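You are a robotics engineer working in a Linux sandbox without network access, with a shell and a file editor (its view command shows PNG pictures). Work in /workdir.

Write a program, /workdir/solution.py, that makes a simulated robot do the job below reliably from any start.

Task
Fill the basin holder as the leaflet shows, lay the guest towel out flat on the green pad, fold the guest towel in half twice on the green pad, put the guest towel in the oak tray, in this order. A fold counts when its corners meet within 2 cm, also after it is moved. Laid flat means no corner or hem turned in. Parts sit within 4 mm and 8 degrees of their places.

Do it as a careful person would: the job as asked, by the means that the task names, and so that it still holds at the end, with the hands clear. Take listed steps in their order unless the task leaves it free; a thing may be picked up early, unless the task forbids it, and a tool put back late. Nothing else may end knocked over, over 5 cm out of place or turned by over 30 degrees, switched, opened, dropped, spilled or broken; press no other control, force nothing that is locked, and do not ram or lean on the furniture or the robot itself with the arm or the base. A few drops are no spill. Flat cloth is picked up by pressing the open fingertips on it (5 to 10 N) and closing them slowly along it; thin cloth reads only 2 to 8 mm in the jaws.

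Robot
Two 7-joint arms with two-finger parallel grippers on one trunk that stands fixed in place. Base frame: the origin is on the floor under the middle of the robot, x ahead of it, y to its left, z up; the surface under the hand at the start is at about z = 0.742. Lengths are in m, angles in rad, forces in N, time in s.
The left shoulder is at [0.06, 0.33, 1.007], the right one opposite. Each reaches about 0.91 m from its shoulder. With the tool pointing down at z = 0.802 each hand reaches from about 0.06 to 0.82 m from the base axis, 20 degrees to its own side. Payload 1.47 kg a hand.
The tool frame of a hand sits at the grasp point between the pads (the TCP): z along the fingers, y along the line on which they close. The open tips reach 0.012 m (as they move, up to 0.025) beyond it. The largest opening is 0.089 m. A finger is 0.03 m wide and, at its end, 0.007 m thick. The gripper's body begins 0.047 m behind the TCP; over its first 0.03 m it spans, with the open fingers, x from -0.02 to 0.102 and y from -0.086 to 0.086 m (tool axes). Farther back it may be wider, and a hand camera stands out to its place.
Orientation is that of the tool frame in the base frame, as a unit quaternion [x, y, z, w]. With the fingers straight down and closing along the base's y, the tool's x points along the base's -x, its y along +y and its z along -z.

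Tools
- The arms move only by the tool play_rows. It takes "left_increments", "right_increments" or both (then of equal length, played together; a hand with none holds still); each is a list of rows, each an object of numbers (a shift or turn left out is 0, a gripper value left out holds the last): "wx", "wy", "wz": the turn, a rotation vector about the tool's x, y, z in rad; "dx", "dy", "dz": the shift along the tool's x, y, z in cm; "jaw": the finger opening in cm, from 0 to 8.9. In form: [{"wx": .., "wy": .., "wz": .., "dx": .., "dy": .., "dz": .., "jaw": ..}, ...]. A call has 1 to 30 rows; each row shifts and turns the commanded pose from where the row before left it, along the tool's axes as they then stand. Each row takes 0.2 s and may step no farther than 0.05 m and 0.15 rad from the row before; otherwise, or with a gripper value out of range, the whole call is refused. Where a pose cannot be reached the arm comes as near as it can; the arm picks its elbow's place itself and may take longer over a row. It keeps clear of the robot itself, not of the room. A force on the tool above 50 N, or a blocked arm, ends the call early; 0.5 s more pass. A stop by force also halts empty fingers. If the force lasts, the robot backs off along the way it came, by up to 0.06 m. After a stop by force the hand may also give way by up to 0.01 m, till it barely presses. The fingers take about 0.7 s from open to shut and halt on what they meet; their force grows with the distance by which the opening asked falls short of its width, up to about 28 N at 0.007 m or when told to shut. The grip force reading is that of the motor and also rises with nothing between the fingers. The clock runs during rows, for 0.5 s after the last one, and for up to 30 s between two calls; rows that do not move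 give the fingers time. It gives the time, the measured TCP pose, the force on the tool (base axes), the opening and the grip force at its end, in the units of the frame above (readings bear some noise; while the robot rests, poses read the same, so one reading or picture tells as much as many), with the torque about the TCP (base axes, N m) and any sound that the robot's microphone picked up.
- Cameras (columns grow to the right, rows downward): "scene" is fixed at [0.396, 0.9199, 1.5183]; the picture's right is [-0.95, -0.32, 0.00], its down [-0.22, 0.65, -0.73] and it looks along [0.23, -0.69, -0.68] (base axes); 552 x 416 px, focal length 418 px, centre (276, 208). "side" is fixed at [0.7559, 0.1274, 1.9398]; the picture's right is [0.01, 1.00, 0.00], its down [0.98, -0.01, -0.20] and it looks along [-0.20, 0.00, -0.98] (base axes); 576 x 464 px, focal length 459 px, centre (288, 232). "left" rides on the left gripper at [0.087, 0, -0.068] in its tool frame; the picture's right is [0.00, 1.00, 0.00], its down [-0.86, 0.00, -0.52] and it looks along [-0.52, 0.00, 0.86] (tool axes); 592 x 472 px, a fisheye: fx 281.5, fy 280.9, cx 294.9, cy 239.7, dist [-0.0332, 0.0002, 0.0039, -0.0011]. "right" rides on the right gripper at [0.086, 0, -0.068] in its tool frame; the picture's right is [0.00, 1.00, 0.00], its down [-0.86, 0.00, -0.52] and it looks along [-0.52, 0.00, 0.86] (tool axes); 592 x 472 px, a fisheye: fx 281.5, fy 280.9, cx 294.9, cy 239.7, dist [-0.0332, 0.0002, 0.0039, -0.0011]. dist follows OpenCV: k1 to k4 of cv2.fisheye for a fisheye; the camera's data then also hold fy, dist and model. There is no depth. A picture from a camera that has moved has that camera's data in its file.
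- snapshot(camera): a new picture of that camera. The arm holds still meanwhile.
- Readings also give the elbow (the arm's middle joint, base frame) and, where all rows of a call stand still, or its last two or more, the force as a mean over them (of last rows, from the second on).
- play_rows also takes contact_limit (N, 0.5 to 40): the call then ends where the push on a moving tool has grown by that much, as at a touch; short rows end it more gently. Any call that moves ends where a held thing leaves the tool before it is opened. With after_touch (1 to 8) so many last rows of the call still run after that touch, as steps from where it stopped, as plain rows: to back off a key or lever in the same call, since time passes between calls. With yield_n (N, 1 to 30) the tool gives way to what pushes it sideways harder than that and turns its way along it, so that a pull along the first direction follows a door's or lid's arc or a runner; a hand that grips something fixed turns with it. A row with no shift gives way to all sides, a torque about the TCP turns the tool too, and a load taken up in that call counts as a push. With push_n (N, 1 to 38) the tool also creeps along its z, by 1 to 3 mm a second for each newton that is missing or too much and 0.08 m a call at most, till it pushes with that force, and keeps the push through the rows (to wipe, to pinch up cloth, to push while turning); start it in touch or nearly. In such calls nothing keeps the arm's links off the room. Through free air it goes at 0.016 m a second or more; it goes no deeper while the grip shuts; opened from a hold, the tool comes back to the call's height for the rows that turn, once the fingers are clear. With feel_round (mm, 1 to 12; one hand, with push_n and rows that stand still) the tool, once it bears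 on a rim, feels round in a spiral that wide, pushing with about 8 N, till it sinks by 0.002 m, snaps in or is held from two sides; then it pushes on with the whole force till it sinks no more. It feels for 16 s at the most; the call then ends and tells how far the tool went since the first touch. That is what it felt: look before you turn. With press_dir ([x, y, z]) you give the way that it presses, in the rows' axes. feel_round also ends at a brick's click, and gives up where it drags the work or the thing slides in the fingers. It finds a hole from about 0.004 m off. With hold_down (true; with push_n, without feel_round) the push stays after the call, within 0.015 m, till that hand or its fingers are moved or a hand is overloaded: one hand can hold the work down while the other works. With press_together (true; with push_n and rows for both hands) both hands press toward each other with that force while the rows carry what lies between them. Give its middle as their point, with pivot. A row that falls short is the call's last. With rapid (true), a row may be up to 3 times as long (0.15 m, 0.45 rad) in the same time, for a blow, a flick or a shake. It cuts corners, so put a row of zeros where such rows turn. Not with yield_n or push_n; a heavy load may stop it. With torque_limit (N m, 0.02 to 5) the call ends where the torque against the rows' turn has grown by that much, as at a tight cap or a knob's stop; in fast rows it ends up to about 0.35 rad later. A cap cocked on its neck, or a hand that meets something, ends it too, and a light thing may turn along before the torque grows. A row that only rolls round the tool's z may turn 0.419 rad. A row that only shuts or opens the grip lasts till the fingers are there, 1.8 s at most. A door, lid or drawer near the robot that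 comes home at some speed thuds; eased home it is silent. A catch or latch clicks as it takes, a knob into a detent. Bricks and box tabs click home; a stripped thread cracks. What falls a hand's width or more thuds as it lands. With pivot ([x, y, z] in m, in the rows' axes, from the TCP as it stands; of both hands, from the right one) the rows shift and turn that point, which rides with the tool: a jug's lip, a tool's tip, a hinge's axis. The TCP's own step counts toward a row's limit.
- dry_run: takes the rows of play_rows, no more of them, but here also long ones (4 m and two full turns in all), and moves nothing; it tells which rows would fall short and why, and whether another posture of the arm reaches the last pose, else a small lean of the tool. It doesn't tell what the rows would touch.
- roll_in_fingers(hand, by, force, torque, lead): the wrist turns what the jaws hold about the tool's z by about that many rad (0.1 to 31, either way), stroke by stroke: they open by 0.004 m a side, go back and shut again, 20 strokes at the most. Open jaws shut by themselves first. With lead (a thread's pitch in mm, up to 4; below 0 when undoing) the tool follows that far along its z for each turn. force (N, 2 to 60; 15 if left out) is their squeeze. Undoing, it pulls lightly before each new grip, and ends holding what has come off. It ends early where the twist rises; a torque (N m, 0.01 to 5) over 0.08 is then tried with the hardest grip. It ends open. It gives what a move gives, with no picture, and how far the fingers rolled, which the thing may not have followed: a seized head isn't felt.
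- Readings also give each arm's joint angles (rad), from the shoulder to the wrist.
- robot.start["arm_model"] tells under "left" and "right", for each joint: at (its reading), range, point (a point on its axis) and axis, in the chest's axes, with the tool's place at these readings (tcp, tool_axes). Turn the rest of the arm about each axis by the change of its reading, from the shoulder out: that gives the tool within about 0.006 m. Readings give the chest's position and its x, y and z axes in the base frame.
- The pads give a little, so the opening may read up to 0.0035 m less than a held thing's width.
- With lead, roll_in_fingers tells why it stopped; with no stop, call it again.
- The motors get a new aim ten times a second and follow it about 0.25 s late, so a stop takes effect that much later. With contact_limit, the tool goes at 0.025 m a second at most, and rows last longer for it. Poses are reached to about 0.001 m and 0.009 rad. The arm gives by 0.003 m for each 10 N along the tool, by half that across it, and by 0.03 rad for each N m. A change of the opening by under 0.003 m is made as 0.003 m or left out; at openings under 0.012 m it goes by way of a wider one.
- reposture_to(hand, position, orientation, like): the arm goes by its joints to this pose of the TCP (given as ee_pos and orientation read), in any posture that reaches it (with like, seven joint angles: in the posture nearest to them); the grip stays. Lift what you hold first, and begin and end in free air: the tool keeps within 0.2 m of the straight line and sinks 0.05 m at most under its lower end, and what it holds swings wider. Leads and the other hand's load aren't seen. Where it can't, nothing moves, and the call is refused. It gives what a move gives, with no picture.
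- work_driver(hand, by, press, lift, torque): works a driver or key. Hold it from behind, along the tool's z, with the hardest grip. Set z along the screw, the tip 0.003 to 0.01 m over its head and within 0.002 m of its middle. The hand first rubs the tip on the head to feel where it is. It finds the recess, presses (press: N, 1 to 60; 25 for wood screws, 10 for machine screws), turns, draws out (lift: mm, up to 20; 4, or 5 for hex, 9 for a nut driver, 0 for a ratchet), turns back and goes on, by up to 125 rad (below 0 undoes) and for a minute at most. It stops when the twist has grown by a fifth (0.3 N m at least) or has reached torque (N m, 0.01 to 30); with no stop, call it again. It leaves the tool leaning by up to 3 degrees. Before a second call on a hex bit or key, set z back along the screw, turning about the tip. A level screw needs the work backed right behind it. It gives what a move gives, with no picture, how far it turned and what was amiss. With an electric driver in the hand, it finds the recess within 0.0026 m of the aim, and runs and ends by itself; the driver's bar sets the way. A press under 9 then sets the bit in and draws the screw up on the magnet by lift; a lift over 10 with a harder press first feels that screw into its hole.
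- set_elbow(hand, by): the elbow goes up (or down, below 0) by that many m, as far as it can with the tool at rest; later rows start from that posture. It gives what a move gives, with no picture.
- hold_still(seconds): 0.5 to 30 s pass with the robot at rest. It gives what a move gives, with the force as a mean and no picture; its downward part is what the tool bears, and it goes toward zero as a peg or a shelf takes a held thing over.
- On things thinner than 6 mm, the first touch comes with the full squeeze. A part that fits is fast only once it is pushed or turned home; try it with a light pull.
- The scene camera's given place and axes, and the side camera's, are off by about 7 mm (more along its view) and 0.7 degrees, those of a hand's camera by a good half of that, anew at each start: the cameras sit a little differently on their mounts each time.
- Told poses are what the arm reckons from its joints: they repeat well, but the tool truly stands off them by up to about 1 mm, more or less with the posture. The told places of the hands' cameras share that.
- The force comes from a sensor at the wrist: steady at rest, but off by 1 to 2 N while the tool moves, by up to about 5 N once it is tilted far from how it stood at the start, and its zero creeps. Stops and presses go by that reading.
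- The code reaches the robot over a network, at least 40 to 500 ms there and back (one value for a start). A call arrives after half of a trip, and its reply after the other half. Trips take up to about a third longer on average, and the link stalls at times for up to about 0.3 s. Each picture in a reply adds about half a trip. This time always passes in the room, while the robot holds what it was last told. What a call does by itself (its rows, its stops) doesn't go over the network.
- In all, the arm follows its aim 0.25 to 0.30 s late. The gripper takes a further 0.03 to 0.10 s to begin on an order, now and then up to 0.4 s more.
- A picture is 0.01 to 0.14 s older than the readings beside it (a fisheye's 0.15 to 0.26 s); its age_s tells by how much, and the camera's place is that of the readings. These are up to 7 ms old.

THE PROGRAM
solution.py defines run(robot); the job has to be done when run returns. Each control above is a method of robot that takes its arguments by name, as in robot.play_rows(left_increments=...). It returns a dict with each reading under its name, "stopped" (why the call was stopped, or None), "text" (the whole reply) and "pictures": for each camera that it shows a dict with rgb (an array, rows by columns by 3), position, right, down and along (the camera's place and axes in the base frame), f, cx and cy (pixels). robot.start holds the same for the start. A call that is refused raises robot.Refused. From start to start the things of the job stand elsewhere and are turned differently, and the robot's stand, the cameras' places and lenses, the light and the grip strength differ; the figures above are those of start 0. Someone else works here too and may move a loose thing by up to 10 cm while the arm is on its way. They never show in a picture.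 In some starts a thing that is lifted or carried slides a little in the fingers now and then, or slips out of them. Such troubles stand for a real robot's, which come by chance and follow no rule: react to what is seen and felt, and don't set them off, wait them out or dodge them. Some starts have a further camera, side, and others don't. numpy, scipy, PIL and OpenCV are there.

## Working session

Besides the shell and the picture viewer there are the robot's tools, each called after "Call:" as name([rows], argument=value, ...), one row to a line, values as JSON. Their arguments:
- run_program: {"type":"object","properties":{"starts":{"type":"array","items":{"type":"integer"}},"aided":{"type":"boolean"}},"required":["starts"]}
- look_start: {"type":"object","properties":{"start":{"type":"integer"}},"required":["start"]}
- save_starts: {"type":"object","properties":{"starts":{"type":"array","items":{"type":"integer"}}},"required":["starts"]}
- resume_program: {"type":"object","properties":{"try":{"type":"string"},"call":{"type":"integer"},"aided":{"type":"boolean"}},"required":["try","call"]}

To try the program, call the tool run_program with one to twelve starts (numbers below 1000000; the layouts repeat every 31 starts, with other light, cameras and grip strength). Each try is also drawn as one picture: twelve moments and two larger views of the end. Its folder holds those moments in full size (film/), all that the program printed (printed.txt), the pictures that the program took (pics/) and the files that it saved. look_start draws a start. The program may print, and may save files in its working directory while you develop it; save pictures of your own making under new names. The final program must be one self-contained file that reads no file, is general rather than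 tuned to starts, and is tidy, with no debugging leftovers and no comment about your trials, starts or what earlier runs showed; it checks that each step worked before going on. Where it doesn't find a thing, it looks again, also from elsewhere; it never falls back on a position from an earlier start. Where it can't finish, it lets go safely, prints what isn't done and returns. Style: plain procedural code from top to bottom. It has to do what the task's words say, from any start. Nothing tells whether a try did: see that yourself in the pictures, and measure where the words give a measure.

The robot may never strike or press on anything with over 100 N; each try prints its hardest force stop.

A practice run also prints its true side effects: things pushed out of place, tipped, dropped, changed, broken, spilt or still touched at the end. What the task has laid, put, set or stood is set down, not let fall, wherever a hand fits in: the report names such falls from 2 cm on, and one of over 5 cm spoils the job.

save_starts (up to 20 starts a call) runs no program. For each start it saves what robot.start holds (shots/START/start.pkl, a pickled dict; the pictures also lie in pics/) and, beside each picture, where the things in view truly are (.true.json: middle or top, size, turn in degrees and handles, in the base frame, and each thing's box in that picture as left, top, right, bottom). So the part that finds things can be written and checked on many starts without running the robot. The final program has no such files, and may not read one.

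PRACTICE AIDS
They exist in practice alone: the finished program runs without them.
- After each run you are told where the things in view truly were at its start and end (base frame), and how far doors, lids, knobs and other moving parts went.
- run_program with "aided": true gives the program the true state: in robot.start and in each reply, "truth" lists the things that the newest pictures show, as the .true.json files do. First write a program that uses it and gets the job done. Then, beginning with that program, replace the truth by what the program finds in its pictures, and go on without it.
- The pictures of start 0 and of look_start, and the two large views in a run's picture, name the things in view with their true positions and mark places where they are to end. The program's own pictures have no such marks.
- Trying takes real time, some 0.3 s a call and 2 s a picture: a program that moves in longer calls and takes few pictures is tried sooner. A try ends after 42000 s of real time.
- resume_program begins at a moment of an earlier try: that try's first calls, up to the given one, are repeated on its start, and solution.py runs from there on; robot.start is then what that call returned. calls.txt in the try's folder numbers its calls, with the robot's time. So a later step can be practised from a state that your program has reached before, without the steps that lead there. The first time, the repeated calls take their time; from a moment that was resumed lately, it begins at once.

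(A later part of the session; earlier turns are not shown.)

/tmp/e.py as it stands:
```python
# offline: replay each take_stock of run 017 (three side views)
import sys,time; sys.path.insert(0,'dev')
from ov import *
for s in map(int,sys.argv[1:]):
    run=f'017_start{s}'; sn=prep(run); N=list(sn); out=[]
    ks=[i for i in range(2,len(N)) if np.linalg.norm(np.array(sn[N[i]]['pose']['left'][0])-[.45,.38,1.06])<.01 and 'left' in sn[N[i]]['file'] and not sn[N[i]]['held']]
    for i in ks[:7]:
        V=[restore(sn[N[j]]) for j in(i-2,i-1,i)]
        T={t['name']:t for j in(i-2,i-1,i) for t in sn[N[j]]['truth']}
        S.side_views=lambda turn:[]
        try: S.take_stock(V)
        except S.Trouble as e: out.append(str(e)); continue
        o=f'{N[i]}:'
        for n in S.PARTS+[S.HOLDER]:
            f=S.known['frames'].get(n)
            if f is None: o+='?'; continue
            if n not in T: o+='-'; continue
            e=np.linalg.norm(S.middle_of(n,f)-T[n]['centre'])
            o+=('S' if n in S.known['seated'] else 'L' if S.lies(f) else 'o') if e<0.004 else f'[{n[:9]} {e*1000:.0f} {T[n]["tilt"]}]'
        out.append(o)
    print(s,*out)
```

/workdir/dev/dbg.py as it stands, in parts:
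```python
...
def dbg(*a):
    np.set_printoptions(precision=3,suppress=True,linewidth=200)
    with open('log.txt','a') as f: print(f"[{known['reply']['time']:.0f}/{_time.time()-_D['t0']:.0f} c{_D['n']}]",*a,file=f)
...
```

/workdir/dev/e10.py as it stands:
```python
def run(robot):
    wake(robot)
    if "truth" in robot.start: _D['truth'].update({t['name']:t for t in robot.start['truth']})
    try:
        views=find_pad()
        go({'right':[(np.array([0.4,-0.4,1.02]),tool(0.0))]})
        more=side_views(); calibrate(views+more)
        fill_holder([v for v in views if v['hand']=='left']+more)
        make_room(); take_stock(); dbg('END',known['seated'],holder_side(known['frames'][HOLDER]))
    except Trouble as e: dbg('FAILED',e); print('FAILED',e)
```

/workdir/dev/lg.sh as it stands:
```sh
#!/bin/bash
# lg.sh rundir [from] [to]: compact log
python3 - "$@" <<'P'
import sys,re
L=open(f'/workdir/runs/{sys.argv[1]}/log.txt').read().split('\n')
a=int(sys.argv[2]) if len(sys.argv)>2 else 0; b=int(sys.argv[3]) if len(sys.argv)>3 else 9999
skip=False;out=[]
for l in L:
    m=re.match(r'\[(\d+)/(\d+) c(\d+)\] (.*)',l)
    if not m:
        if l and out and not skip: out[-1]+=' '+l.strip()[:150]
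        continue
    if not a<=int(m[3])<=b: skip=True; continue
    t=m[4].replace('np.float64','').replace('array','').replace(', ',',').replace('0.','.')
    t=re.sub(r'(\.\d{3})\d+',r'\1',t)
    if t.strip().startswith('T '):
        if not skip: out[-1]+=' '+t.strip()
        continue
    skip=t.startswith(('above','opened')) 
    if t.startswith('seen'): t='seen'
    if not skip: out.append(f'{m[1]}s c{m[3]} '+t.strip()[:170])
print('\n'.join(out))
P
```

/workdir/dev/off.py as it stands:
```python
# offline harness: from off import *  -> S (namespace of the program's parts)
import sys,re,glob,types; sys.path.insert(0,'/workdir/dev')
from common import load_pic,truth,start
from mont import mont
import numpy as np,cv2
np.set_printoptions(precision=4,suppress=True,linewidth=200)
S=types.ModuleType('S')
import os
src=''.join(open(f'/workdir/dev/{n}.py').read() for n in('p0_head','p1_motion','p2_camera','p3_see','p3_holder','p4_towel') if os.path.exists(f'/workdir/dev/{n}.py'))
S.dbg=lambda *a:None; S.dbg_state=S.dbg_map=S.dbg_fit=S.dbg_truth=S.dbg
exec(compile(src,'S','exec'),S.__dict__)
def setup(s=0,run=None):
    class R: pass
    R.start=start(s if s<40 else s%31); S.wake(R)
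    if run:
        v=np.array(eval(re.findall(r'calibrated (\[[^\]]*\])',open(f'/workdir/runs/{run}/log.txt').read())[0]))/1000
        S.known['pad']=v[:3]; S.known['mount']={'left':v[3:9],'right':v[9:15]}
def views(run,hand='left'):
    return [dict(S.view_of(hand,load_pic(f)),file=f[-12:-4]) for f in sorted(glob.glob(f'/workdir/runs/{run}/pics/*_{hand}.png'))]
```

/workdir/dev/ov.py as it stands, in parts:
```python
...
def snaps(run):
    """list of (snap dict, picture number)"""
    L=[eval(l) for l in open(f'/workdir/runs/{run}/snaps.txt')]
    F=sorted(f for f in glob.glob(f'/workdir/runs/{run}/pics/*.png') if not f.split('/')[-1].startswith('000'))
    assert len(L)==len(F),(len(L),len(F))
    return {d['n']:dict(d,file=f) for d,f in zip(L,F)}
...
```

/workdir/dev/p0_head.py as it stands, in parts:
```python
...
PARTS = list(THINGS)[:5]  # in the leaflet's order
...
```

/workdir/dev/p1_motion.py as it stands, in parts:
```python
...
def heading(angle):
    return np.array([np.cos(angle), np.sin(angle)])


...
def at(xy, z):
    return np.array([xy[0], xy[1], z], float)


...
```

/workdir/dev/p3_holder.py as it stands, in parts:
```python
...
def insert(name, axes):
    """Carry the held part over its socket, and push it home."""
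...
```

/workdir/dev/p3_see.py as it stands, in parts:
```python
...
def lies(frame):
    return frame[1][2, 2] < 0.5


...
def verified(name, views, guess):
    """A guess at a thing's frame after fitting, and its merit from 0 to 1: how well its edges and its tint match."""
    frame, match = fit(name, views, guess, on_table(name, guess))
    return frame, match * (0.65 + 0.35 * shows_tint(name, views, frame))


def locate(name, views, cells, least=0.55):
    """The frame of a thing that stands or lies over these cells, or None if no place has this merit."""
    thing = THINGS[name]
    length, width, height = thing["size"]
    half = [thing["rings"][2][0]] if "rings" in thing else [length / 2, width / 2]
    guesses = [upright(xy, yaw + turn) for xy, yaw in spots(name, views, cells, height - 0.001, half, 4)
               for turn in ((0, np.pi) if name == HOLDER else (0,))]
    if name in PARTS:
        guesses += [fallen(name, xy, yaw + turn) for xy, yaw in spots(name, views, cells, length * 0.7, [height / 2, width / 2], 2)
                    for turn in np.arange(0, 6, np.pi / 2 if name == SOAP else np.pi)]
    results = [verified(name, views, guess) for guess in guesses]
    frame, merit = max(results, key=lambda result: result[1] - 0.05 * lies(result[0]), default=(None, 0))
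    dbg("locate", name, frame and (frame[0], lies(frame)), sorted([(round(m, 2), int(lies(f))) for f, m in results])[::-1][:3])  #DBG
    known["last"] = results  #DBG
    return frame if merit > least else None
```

View /workdir/v/a.png

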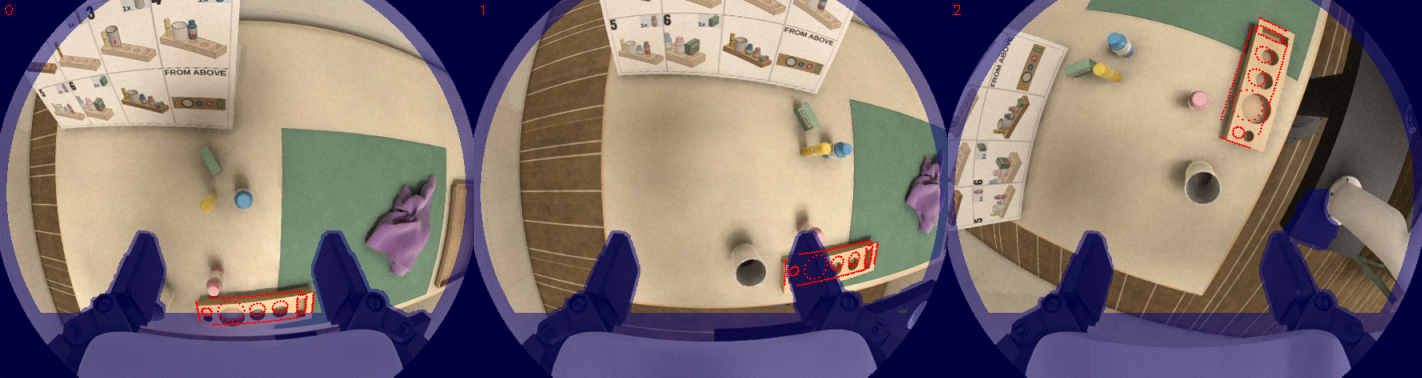

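```bash
cd /workdir && python3 - <<'E'
p='dev/p3_see.py'; s=open(p).read()
a=s.index('    results = [verified(name, views, guess) for guess in guesses]'); b=s.index('    dbg("locate"')
s=s[:a]+'''    results = [verified(name, views, guess) for guess in guesses]
    frame, merit = max(results, key=lambda result: result[1] - 0.05 * lies(result[0]), default=(None, 0))
    if frame and merit < 0.8:
        results = [verified(name, views, (frame[0] + shift * width * at(heading(angle), 0), frame[1]))
                   for shift in (0.17, 0.34)[:1 + (name not in PARTS)] for angle in np.arange(6) * np.pi / 3]
        frame, merit = max(results + [(frame, merit)], key=lambda result: result[1])
'''+s[b:]
s=s.replace("shift * width * at(heading(angle), 0)","shift * at(heading(angle), 0)").replace("for shift in (0.17, 0.34)[:1 + (name not in PARTS)]","for shift in ((0.006,) if name in PARTS else (0.011, 0.022))")
open(p,'w').write(s)
E
python3 /tmp/e.py 55 | cut -c1-100; dev/build.sh dev/p1_motion.py dev/p2_camera.py dev/p3_see.py dev/p3_holder.py dev/e10.py
```

```text
55 15:oooooo 144:SSSSoo 170:oSSSoo 196:oSSSoo 232:SSSSoo 258:oSSSoo 284:oSSSoo
1237 solution.py
```

Call:
run_program(starts=[13,18,23,25,26,29,55,7,10,20], aided=true)

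```text
start 13: the program ran to its end; ended at 224 s after 130 calls; force stops 0; side effects: none; picture: runs/018_start13/film.png
truly, at the start (base frame, m): basin holder middle [0.563, 0.431, 0.755], turned -172.0 degrees; toothbrush tube middle [0.713, 0.548, 0.79], turned -65.0 degrees; tooth beaker middle [0.808, 0.38, 0.783], turned -133.0 degrees; mouthwash bottle middle [0.425, 0.547, 0.782], turned -13.0 degrees; hand cream bottle middle [0.595, 0.564, 0.782], turned -95.0 degrees; wrapped soap middle [0.644, 0.538, 0.762], turned 164.0 degrees; guest towel middle [0.645, 0.107, 0.763], its own corners [[0.529, 0.129, 0.745], [0.616, 0.033, 0.746], [0.756, -0.021, 0.745], [0.547, 0.109, 0.793]], 27% lying open; green pad top [0.628, 0.1, 0.742], turned -90.0 degrees; towel tray top [0.588, -0.29, 0.746], turned -90.0 degrees; oak tray middle [0.588, -0.29, 0.754], turned -90.0 degrees
truly, at the end (base frame, m): basin holder middle [0.562, 0.43, 0.755], turned -172.0 degrees; toothbrush tube middle [0.664, 0.444, 0.798], turned 26.0 degrees; tooth beaker middle [0.613, 0.438, 0.791], turned -119.0 degrees; mouthwash bottle middle [0.561, 0.43, 0.789], turned -28.0 degrees; hand cream bottle middle [0.513, 0.423, 0.789], turned -95.0 degrees; wrapped soap middle [0.466, 0.417, 0.77], turned -172.0 degrees; guest towel middle [0.645, 0.107, 0.763], its own corners [[0.529, 0.129, 0.745], [0.616, 0.033, 0.746], [0.756, -0.021, 0.745], [0.547, 0.109, 0.793]], 27% lying open; green pad top [0.628, 0.1, 0.742], turned -90.0 degrees; towel tray top [0.588, -0.29, 0.746], turned -90.0 degrees; oak tray middle [0.588, -0.29, 0.754], turned -90.0 degrees

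start 18: the program ran to its end; ended at 301 s after 157 calls; force stops 0; side effects: none; picture: runs/018_start18/film.png
truly, at the start (base frame, m): basin holder middle [0.591, 0.255, 0.756], turned 12.0 degrees; toothbrush tube middle [0.772, 0.254, 0.79], turned -96.0 degrees; tooth beaker middle [0.635, 0.411, 0.783], turned -116.0 degrees; mouthwash bottle middle [0.923, 0.13, 0.782], turned 163.0 degrees; hand cream bottle middle [0.487, 0.401, 0.782], turned 160.0 degrees; wrapped soap middle [0.832, 0.309, 0.762], turned -28.0 degrees; guest towel middle [0.637, -0.066, 0.765], its own corners [[0.518, -0.054, 0.745], [0.61, -0.137, 0.745], [0.759, -0.183, 0.745], [0.541, -0.064, 0.789]], 27% lying open; green pad top [0.628, -0.05, 0.742], turned -90.0 degrees; towel tray top [0.588, -0.44, 0.746], turned -90.0 degrees; oak tray middle [0.588, -0.44, 0.754], turned -90.0 degrees
truly, at the end (base frame, m): basin holder middle [0.591, 0.257, 0.756], turned 11.0 degrees; toothbrush tube middle [0.491, 0.237, 0.799], turned -112.0 degrees; tooth beaker middle [0.541, 0.247, 0.792], turned -146.0 degrees; mouthwash bottle middle [0.594, 0.257, 0.791], turned 105.0 degrees; hand cream bottle middle [0.642, 0.267, 0.79], turned 129.0 degrees; wrapped soap middle [0.686, 0.277, 0.771], turned 10.0 degrees; guest towel middle [0.637, -0.066, 0.765], its own corners [[0.518, -0.054, 0.745], [0.61, -0.137, 0.745], [0.759, -0.183, 0.745], [0.541, -0.064, 0.789]], 27% lying open; green pad top [0.628, -0.05, 0.742], turned -90.0 degrees; towel tray top [0.588, -0.44, 0.746], turned -90.0 degrees; oak tray middle [0.588, -0.44, 0.754], turned -90.0 degrees

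start 23: the program ran to its end; ended at 236 s after 125 calls; force stops 0; side effects: none; picture: runs/018_start23/film.png
truly, at the start (base frame, m): basin holder middle [0.744, 0.213, 0.757], turned -122.0 degrees; toothbrush tube middle [0.757, 0.409, 0.79], turned -102.0 degrees; tooth beaker middle [0.524, 0.329, 0.783], turned -84.0 degrees; mouthwash bottle middle [0.617, 0.431, 0.782], turned 108.0 degrees; hand cream bottle middle [0.522, 0.416, 0.782], turned 158.0 degrees; wrapped soap middle [0.676, 0.39, 0.762], turned -154.0 degrees; guest towel middle [0.674, -0.084, 0.764], its own corners [[0.568, -0.053, 0.745], [0.645, -0.155, 0.746], [0.786, -0.215, 0.745], [0.586, -0.071, 0.809]], 27% lying open; green pad top [0.678, -0.05, 0.742], turned -90.0 degrees; towel tray top [0.638, -0.44, 0.746], turned -90.0 degrees; oak tray middle [0.638, -0.44, 0.754], turned -90.0 degrees
truly, at the end (base frame, m): basin holder middle [0.743, 0.255, 0.756], turned -142.0 degrees; toothbrush tube middle [0.823, 0.319, 0.799], turned -153.0 degrees; tooth beaker middle [0.784, 0.287, 0.791], turned -88.0 degrees; mouthwash bottle middle [0.741, 0.254, 0.791], turned 140.0 degrees; hand cream bottle middle [0.704, 0.224, 0.791], turned 159.0 degrees; wrapped soap middle [0.668, 0.195, 0.773], turned -142.0 degrees; guest towel middle [0.674, -0.084, 0.764], its own corners [[0.568, -0.053, 0.745], [0.645, -0.155, 0.746], [0.786, -0.215, 0.745], [0.586, -0.071, 0.809]], 27% lying open; green pad top [0.678, -0.05, 0.742], turned -90.0 degrees; towel tray top [0.638, -0.44, 0.746], turned -90.0 degrees; oak tray middle [0.638, -0.44, 0.754], turned -90.0 degrees

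start 25: the program ran to its end; ended at 250 s after 140 calls; force stops 0; side effects: none; picture: runs/018_start25/film.png
truly, at the start (base frame, m): basin holder middle [0.493, 0.244, 0.755], turned -1.0 degrees; toothbrush tube middle [0.569, 0.31, 0.79], turned -70.0 degrees; tooth beaker middle [0.372, 0.418, 0.783], turned -104.0 degrees; mouthwash bottle middle [0.668, 0.228, 0.782], turned 60.0 degrees; hand cream bottle middle [0.411, 0.319, 0.782], turned -98.0 degrees; wrapped soap middle [0.803, 0.098, 0.762], turned -52.0 degrees; guest towel middle [0.484, -0.116, 0.764], its own corners [[0.38, -0.168, 0.745], [0.47, -0.193, 0.753], [0.604, -0.22, 0.745], [0.404, -0.141, 0.803]], 26% lying open; green pad top [0.528, -0.1, 0.742], turned -90.0 degrees; towel tray top [0.488, -0.49, 0.746], turned -90.0 degrees
truly, at the end (base frame, m): basin holder middle [0.493, 0.242, 0.755], turned 0.0 degrees; toothbrush tube middle [0.391, 0.242, 0.798], turned -86.0 degrees; tooth beaker middle [0.442, 0.242, 0.791], turned -135.0 degrees; mouthwash bottle middle [0.496, 0.242, 0.789], turned 76.0 degrees; hand cream bottle middle [0.544, 0.242, 0.789], turned 174.0 degrees; wrapped soap middle [0.59, 0.242, 0.77], turned 1.0 degrees; guest towel middle [0.484, -0.116, 0.764], its own corners [[0.38, -0.168, 0.745], [0.47, -0.193, 0.753], [0.604, -0.22, 0.745], [0.404, -0.141, 0.803]], 26% lying open; green pad top [0.528, -0.1, 0.742], turned -90.0 degrees; towel tray top [0.488, -0.49, 0.746], turned -90.0 degrees; oak tray middle [0.488, -0.49, 0.754], turned -90.0 degrees

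start 26: the program ran to its end; ended at 227 s after 147 calls; force stops 0; side effects: none; picture: runs/018_start26/film.png
truly, at the start (base frame, m): basin holder middle [0.576, 0.256, 0.755], turned 4.0 degrees; toothbrush tube middle [0.691, 0.353, 0.79], turned -60.0 degrees; tooth beaker middle [0.613, 0.443, 0.783], turned 42.0 degrees; mouthwash bottle middle [0.769, 0.254, 0.782], turned 46.0 degrees; hand cream bottle middle [0.596, 0.351, 0.782], turned -32.0 degrees; wrapped soap middle [0.831, 0.374, 0.762], turned 86.0 degrees; guest towel middle [0.665, -0.075, 0.764], its own corners [[0.568, -0.132, 0.745], [0.661, -0.153, 0.751], [0.811, -0.154, 0.747], [0.582, -0.107, 0.798]], 27% lying open; green pad top [0.678, -0.05, 0.742], turned -90.0 degrees; towel tray top [0.638, -0.44, 0.746], turned -90.0 degrees; oak tray middle [0.638, -0.44, 0.754], turned -90.0 degrees
truly, at the end (base frame, m): basin holder middle [0.575, 0.255, 0.755], turned 4.0 degrees; toothbrush tube middle [0.473, 0.247, 0.798], turned -75.0 degrees; tooth beaker middle [0.524, 0.251, 0.791], turned 11.0 degrees; mouthwash bottle middle [0.577, 0.254, 0.789], turned 46.0 degrees; hand cream bottle middle [0.624, 0.257, 0.789], turned -47.0 degrees; wrapped soap middle [0.671, 0.26, 0.77], turned 4.0 degrees; guest towel middle [0.665, -0.075, 0.764], its own corners [[0.568, -0.132, 0.745], [0.661, -0.153, 0.751], [0.811, -0.154, 0.747], [0.582, -0.107, 0.798]], 27% lying open; green pad top [0.678, -0.05, 0.742], turned -90.0 degrees; towel tray top [0.638, -0.44, 0.746], turned -90.0 degrees; oak tray middle [0.638, -0.44, 0.754], turned -90.0 degrees
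Trying again, as the hand cream bottle is not seen in its socket

start 29: the program ran to its end; ended at 184 s after 116 calls; force stops 0; side effects: none; picture: runs/018_start29/film.png
truly, at the start (base frame, m): basin holder middle [0.51, 0.282, 0.755], turned 2.0 degrees; toothbrush tube middle [0.657, 0.358, 0.79], turned -116.0 degrees; tooth beaker middle [0.56, 0.418, 0.783], turned -57.0 degrees; mouthwash bottle middle [0.758, 0.255, 0.782], turned -55.0 degrees; hand cream bottle middle [0.463, 0.44, 0.782], turned -62.0 degrees; wrapped soap middle [0.674, 0.273, 0.762], turned -57.0 degrees; guest towel middle [0.589, -0.011, 0.764], its own corners [[0.481, -0.047, 0.745], [0.581, -0.09, 0.745], [0.741, -0.1, 0.745], [0.492, -0.032, 0.791]], 27% lying open; green pad top [0.578, -0.05, 0.742], turned -90.0 degrees; towel tray top [0.538, -0.44, 0.746], turned -90.0 degrees; oak tray middle [0.538, -0.44, 0.754], turned -90.0 degrees
truly, at the end (base frame, m): basin holder middle [0.509, 0.28, 0.755], turned 2.0 degrees; toothbrush tube middle [0.407, 0.277, 0.798], turned -131.0 degrees; tooth beaker middle [0.458, 0.278, 0.791], turned -73.0 degrees; mouthwash bottle middle [0.512, 0.28, 0.789], turned -56.0 degrees; hand cream bottle middle [0.56, 0.283, 0.789], turned -93.0 degrees; wrapped soap middle [0.605, 0.284, 0.77], turned 2.0 degrees; guest towel middle [0.589, -0.011, 0.764], its own corners [[0.481, -0.047, 0.745], [0.581, -0.09, 0.745], [0.741, -0.1, 0.745], [0.492, -0.032, 0.791]], 27% lying open; green pad top [0.578, -0.05, 0.742], turned -90.0 degrees; towel tray top [0.538, -0.44, 0.746], turned -90.0 degrees; oak tray middle [0.538, -0.44, 0.754], turned -90.0 degrees

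start 55: the program ran to its end; ended at 307 s after 147 calls; force stops 0; side effects: none; picture: runs/018_start55/film.png
truly, at the start (base frame, m): basin holder middle [0.374, 0.202, 0.756], turned -84.0 degrees; toothbrush tube middle [0.619, 0.286, 0.79], turned -59.0 degrees; tooth beaker middle [0.412, 0.405, 0.783], turned 154.0 degrees; mouthwash bottle middle [0.623, 0.231, 0.782], turned -73.0 degrees; hand cream bottle middle [0.466, 0.283, 0.782], turned -95.0 degrees; wrapped soap middle [0.688, 0.286, 0.762], turned -60.0 degrees; guest towel middle [0.539, -0.164, 0.764], its own corners [[0.427, -0.14, 0.745], [0.513, -0.236, 0.745], [0.67, -0.287, 0.745], [0.446, -0.165, 0.8]], 27% lying open; green pad top [0.528, -0.1, 0.742], turned -90.0 degrees; towel tray top [0.488, -0.49, 0.746], turned -90.0 degrees; oak tray middle [0.488, -0.49, 0.754], turned -90.0 degrees
truly, at the end (base frame, m): basin holder middle [0.374, 0.245, 0.756], turned -88.0 degrees; toothbrush tube middle [0.37, 0.347, 0.798], turned -138.0 degrees; tooth beaker middle [0.372, 0.296, 0.791], turned 89.0 degrees; mouthwash bottle middle [0.374, 0.242, 0.791], turned -150.0 degrees; hand cream bottle middle [0.377, 0.195, 0.791], turned -22.0 degrees; wrapped soap middle [0.378, 0.149, 0.773], turned 92.0 degrees; guest towel middle [0.539, -0.164, 0.764], its own corners [[0.427, -0.14, 0.745], [0.513, -0.236, 0.745], [0.67, -0.287, 0.745], [0.446, -0.165, 0.8]], 27% lying open; green pad top [0.528, -0.1, 0.742], turned -90.0 degrees; towel tray top [0.488, -0.49, 0.746], turned -90.0 degrees; oak tray middle [0.488, -0.49, 0.754], turned -90.0 degrees
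Trying again, as a move was cut short: stopped in row 12 (left hand): the held thing left the tool; the commanded pose is now the measured one

start 7: the program ran to its end; ended at 225 s after 124 calls; force stops 0; side effects: none; picture: runs/018_start7/film.png
truly, at the start (base frame, m): basin holder middle [0.497, 0.174, 0.757], turned 147.0 degrees; toothbrush tube middle [0.805, 0.271, 0.79], turned -103.0 degrees; tooth beaker middle [0.445, 0.364, 0.783], turned 31.0 degrees; mouthwash bottle middle [0.717, 0.212, 0.782], turned -84.0 degrees; hand cream bottle middle [0.524, 0.328, 0.782], turned 145.0 degrees; wrapped soap middle [0.665, 0.377, 0.762], turned -166.0 degrees; guest towel middle [0.54, -0.11, 0.762], its own corners [[0.421, -0.121, 0.745], [0.522, -0.189, 0.745], [0.683, -0.201, 0.754], [0.447, -0.13, 0.801]], 28% lying open; green pad top [0.578, -0.1, 0.742], turned -90.0 degrees; towel tray top [0.538, -0.49, 0.746], turned -90.0 degrees; oak tray middle [0.538, -0.49, 0.754], turned -90.0 degrees
truly, at the end (base frame, m): basin holder middle [0.499, 0.217, 0.755], turned 168.0 degrees; toothbrush tube middle [0.6, 0.196, 0.798], turned -22.0 degrees; tooth beaker middle [0.55, 0.207, 0.791], turned 43.0 degrees; mouthwash bottle middle [0.497, 0.218, 0.789], turned -74.0 degrees; hand cream bottle middle [0.45, 0.228, 0.789], turned 149.0 degrees; wrapped soap middle [0.405, 0.237, 0.77], turned 168.0 degrees; guest towel middle [0.54, -0.11, 0.762], its own corners [[0.421, -0.121, 0.745], [0.522, -0.189, 0.745], [0.683, -0.201, 0.754], [0.447, -0.13, 0.801]], 28% lying open; green pad top [0.578, -0.1, 0.742], turned -90.0 degrees; towel tray top [0.538, -0.49, 0.746], turned -90.0 degrees; oak tray middle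 [0.538, -0.49, 0.754], turned -90.0 degrees
FAILED no posture for the left arm

start 10: the program ran to its end; ended at 199 s after 119 calls; force stops 0; side effects: none; picture: runs/018_start10/film.png
truly, at the start (base frame, m): basin holder middle [0.439, 0.308, 0.755], turned -3.0 degrees; toothbrush tube middle [0.507, 0.462, 0.79], turned -79.0 degrees; tooth beaker middle [0.827, 0.197, 0.783], turned 120.0 degrees; mouthwash bottle middle [0.449, 0.441, 0.782], turned 173.0 degrees; hand cream bottle middle [0.639, 0.365, 0.782], turned 60.0 degrees; wrapped soap middle [0.724, 0.322, 0.762], turned 157.0 degrees; guest towel middle [0.541, -0.029, 0.764], its own corners [[0.429, -0.046, 0.745], [0.526, -0.105, 0.746], [0.68, -0.124, 0.745], [0.447, -0.042, 0.789]], 25% lying open; green pad top [0.528, 0.0, 0.742], turned -90.0 degrees; towel tray top [0.488, -0.39, 0.746], turned -90.0 degrees; oak tray middle [0.488, -0.39, 0.754], turned -90.0 degrees
truly, at the end (base frame, m): basin holder middle [0.435, 0.309, 0.755], turned -4.0 degrees; toothbrush tube middle [0.333, 0.316, 0.798], turned -106.0 degrees; tooth beaker middle [0.384, 0.313, 0.791], turned -17.0 degrees; mouthwash bottle middle [0.438, 0.308, 0.789], turned 158.0 degrees; hand cream bottle middle [0.486, 0.306, 0.789], turned 57.0 degrees; wrapped soap middle [0.532, 0.302, 0.77], turned 176.0 degrees; guest towel middle [0.541, -0.029, 0.764], its own corners [[0.429, -0.046, 0.745], [0.526, -0.105, 0.746], [0.68, -0.124, 0.745], [0.447, -0.042, 0.789]], 25% lying open; green pad top [0.528, 0.0, 0.742], turned -90.0 degrees; towel tray top [0.488, -0.39, 0.746], turned -90.0 degrees; oak tray middle [0.488, -0.39, 0.754], turned -90.0 degrees

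start 20: the program ran to its end; ended at 275 s after 142 calls; force stops 0; side effects: none; picture: runs/018_start20/film.png
truly, at the start (base frame, m): basin holder middle [0.598, 0.315, 0.757], turned 15.0 degrees; toothbrush tube middle [0.638, 0.453, 0.79], turned -104.0 degrees; tooth beaker middle [0.692, 0.595, 0.783], turned 15.0 degrees; mouthwash bottle middle [0.517, 0.599, 0.782], turned -99.0 degrees; hand cream bottle middle [0.561, 0.465, 0.782], turned 51.0 degrees; wrapped soap middle [0.71, 0.483, 0.762], turned 104.0 degrees; guest towel middle [0.72, 0.039, 0.766], its own corners [[0.606, 0.024, 0.745], [0.708, -0.039, 0.746], [0.875, -0.02, 0.752], [0.627, 0.03, 0.809]], 23% lying open; green pad top [0.678, 0.05, 0.742], turned -90.0 degrees; towel tray top [0.638, -0.34, 0.746], turned -90.0 degrees; oak tray middle [0.638, -0.34, 0.754], turned -90.0 degrees
truly, at the end (base frame, m): basin holder middle [0.597, 0.355, 0.755], turned 5.0 degrees; toothbrush tube middle [0.494, 0.345, 0.798], turned -130.0 degrees; tooth beaker middle [0.545, 0.35, 0.791], turned -9.0 degrees; mouthwash bottle middle [0.599, 0.354, 0.789], turned -118.0 degrees; hand cream bottle middle [0.647, 0.36, 0.789], turned 26.0 degrees; wrapped soap middle [0.692, 0.364, 0.77], turned -175.0 degrees; guest towel middle [0.72, 0.039, 0.766], its own corners [[0.606, 0.024, 0.745], [0.708, -0.039, 0.746], [0.875, -0.02, 0.752], [0.627, 0.03, 0.809]], 23% lying open; green pad top [0.678, 0.05, 0.742], turned -90.0 degrees; towel tray top [0.638, -0.34, 0.746], turned -90.0 degrees; oak tray middle [0.638, -0.34, 0.754], turned -90.0 degrees
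Trying again, as the fingers missed the tooth beaker
```

```bash
cd /workdir; dev/lg.sh 018_start7 112 124 | cut -c1-150 | tail -5; tail -2 runs/018_start7/joints.txt | cut -c1-100; dev/lg.sh 018_start20 34 44 | cut -c1-150 | grep -v 'seated?\|locate'; dev/lg.sh 018_start26 | grep -B3 TROUBLE | cut -c1-150;  for s in 13 18 23 25 26 29 55 7 10 20; do echo $s $(grep -h 'pushed\|felt' runs/018_start$s/log.txt | awk '{print substr($3,1,1) $4 substr($6,1,4)}'); done; grep -h 'track ' runs/018_start*/log.txt | awk '$NF<0.72' | wc -l;  grep -h 'track ' runs/018_start*/log.txt | awk '$NF<0.6' | cut -c1-90
```

```text
198s c114 seated? wrapped soap [-.001 -.003 -.006] .94 1.0
198s c114 nudge .176 .253 [.406 .234 .77 ]
203s c116 track basin holder [-.     .001  .   ] .77
224s c123 nudged ERR hold[-2,0,2] tilt0 foot.74 yaw-.6
225s c124 FAILED no posture for the left arm
123 play_rows l [0.39,0.24,0.88] [-1.68,0.72,2.02,2.56,-0.75,1.09,-2.49] e1.24 r [0.4,-0.4,1.02] [-0
124 play_rows l [0.39,0.24,0.93] [-1.72,0.78,2.15,2.48,-0.68,1.24,-2.51] e1.24 r [0.4,-0.4,1.02] [-0
64s c35 track tooth beaker [-.    -.001  .   ] .93
71s c39 TROUBLE the fingers missed the tooth beaker
146s c93 released ERR pink[1,0,2] tilt0 foot.748
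146s c93 track basin holder [-.001  .001 -.001] .79
146s c93 seated? hand cream bottle [.005 .007 .007] .84 1.0
146s c93 TROUBLE the hand cream bottle is not seen in its socket
13 p-0.0018tube p-0.0022beak p-0.0011blue p-0.0011pink p-0.0008soap
18 p0.0214tube f-0.0011tube p-0.0006beak p-0.0012blue p-0.0007pink p0.0176soap f-0.0022soap
23 p-0.0023tube p0.0159beak f-0.0012beak p-0.0003blue p-0.0006pink p0.0211soap f-0.0011soap
25 p0.0190tube f-0.0020tube p0.0012beak p-0.0018blue p-0.0005pink p0.0189soap f-0.0019soap
26 p0.0186tube f-0.0023tube p0.0161beak f-0.0020beak p-0.0015blue p-0.0018pink p-0.0018soap
29 p0.0207tube f-0.0011tube p-0.0009beak p-0.0009blue p0.0014pink p0.0043soap
55 p0.0183tube f0.0000tube p-0.0021beak p-0.0017blue p0.0002pink p0.0000soap
7 p-0.0009tube p-0.0010beak p-0.0007blue p-0.0012pink p-0.0020soap
10 p0.0022tube p0.0168beak f-0.0009beak p-0.0016blue p0.0007pink p-0.0009soap
20 p-0.0007tube p0.0180beak f-0.0015beak p0.0206blue f-0.0010blue p0.0176pink f-0.0010pink p0.0108soap
17
[108/394 c52] track basin holder [-0.001  0.     0.001] 0.42
[118/405 c66] track basin holder [0.    0.    0.001] 0.56
```

```bash
cd /workdir && python3 - <<'E'
import sys; sys.path.insert(0,'/workdir/dev')
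from ov import *
sn=snaps('018_start20')
for n in list(sn)[9:18]: print(n,np.round(sn[n]['pose']['left'][0],3),sn[n]['open']['left'],[(t['centre'],t['tilt']) for t in sn[n]['truth'] if t['name'] in('tooth beaker',)])
E
dev/lg.sh 018_start20 30 36 | grep plan; grep -h gripped runs/018_start*/log.txt | awk '{print substr($6,1,4),$4}' | sort | uniq -c | awk '{printf "%s %s x%s; ",$2,$3,$1}'; dev/lg.sh 018_start55 | grep -B4 -A3 TROUBLE | cut -c1-140;  grep -B2 -A3 'c52\] track' runs/018_start*/log.txt | grep -B2 -A3 ' 0.42' | cut -c1-170
```

```text
25 [0.498 0.289 0.866] 0.0192 [([0.692, 0.595, 0.783], 0)]
28 [0.499 0.288 0.83 ] 0.0192 [([0.692, 0.595, 0.783], 0)]
33 [0.598 0.313 0.922] 0.0876 [([0.692, 0.595, 0.783], 0)]
35 [0.693 0.594 0.892] 0.0876 [([0.692, 0.595, 0.783], 0)]
43 [0.62  0.239 1.059] 0.0876 [([0.749, 0.614, 0.783], 0)]
45 [0.53  0.469 1.059] 0.0876 [([0.749, 0.614, 0.783], 0)]
47 [0.45  0.379 1.059] 0.0876 [([0.749, 0.614, 0.783], 0)]
50 [0.724 0.606 0.887] 0.0876 [([0.749, 0.614, 0.783], 0)]
55 [0.747 0.61  0.81 ] 0.0549 [([0.75, 0.611, 0.783], 0)]
60s c33 plan tooth beaker [(([.693,.595,.812]),(.52),(.0)),(([.548,.302,.822]),(.0),(.0))]
beak 0.0540 x2; beak 0.0543 x2; beak 0.0544 x1; beak 0.0547 x1; beak 0.0548 x2; beak 0.0549 x1; beak 0.0552 x1; blue 0.0291 x1; blue 0.0296 x2; blue 0.0299 x2; blue 0.0300 x6; pink 0.0295 x1; pink 0.0296 x3; pink 0.0297 x4; pink 0.0299 x1; pink 0.0300 x1; soap 0.0180 x1; soap 0.0499 x3; soap 0.0500 x7; soap 0.0501 x2; soap 0.0502 x1; tube 0.0188 x3; tube 0.0191 x2; tube 0.0192 x3; tube 0.0193 x1; tube 0.0196 x1; 217s c103 gripped .050 ERR soap[0,1,0] tilt0 foot.74 yaw.1
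217s c103 carry at .1 .007
224s c105 ! play_rows heard: thud
224s c105 ! play_rows stopped in row 12 (left hand): the held thing left the tool; the commanded pose is now the measured one
224s c105 TROUBLE a move was cut short: stopped in row 12 (left hand): the held thing left the tool; the commanded pose is now the measured 
234s c112 track basin holder [-.     .001  .   ] .86
234s c112 seated? toothbrush tube [-.     .    -.006] .86 .32
234s c112 seated? tooth beaker [-.     .    -.003] 1.0 1.0
runs/018_start23/log.txt-[100/372 c47] felt -0.0012 ERR beak[0, 0, -1] tilt1 foot0.749
runs/018_start23/log.txt-[108/394 c52] released ERR beak[-1, -2, 0] tilt1 foot0.749
runs/018_start23/log.txt:[108/394 c52] track basin holder [-0.001  0.     0.001] 0.42
runs/018_start23/log.txt-[108/395 c52] locate basin holder (array([0.74 , 0.214, 0.742]), np.False_) [(np.float64(0.89), 0), (np.float64(0.89), 0), (np.float64(0.39), 0)]
runs/018_start23/log.txt-[108/395 c52] seated? tooth beaker [-0.001  0.002 -0.002] 0.95 1.0
runs/018_start23/log.txt-[108/395 c52] plan mouthwash bottle [(array([0.617, 0.43 , 0.8  ]), np.float64(0.26), np.float64(0.1)), (array([0.738, 0.212, 0.811]), np.float64
```

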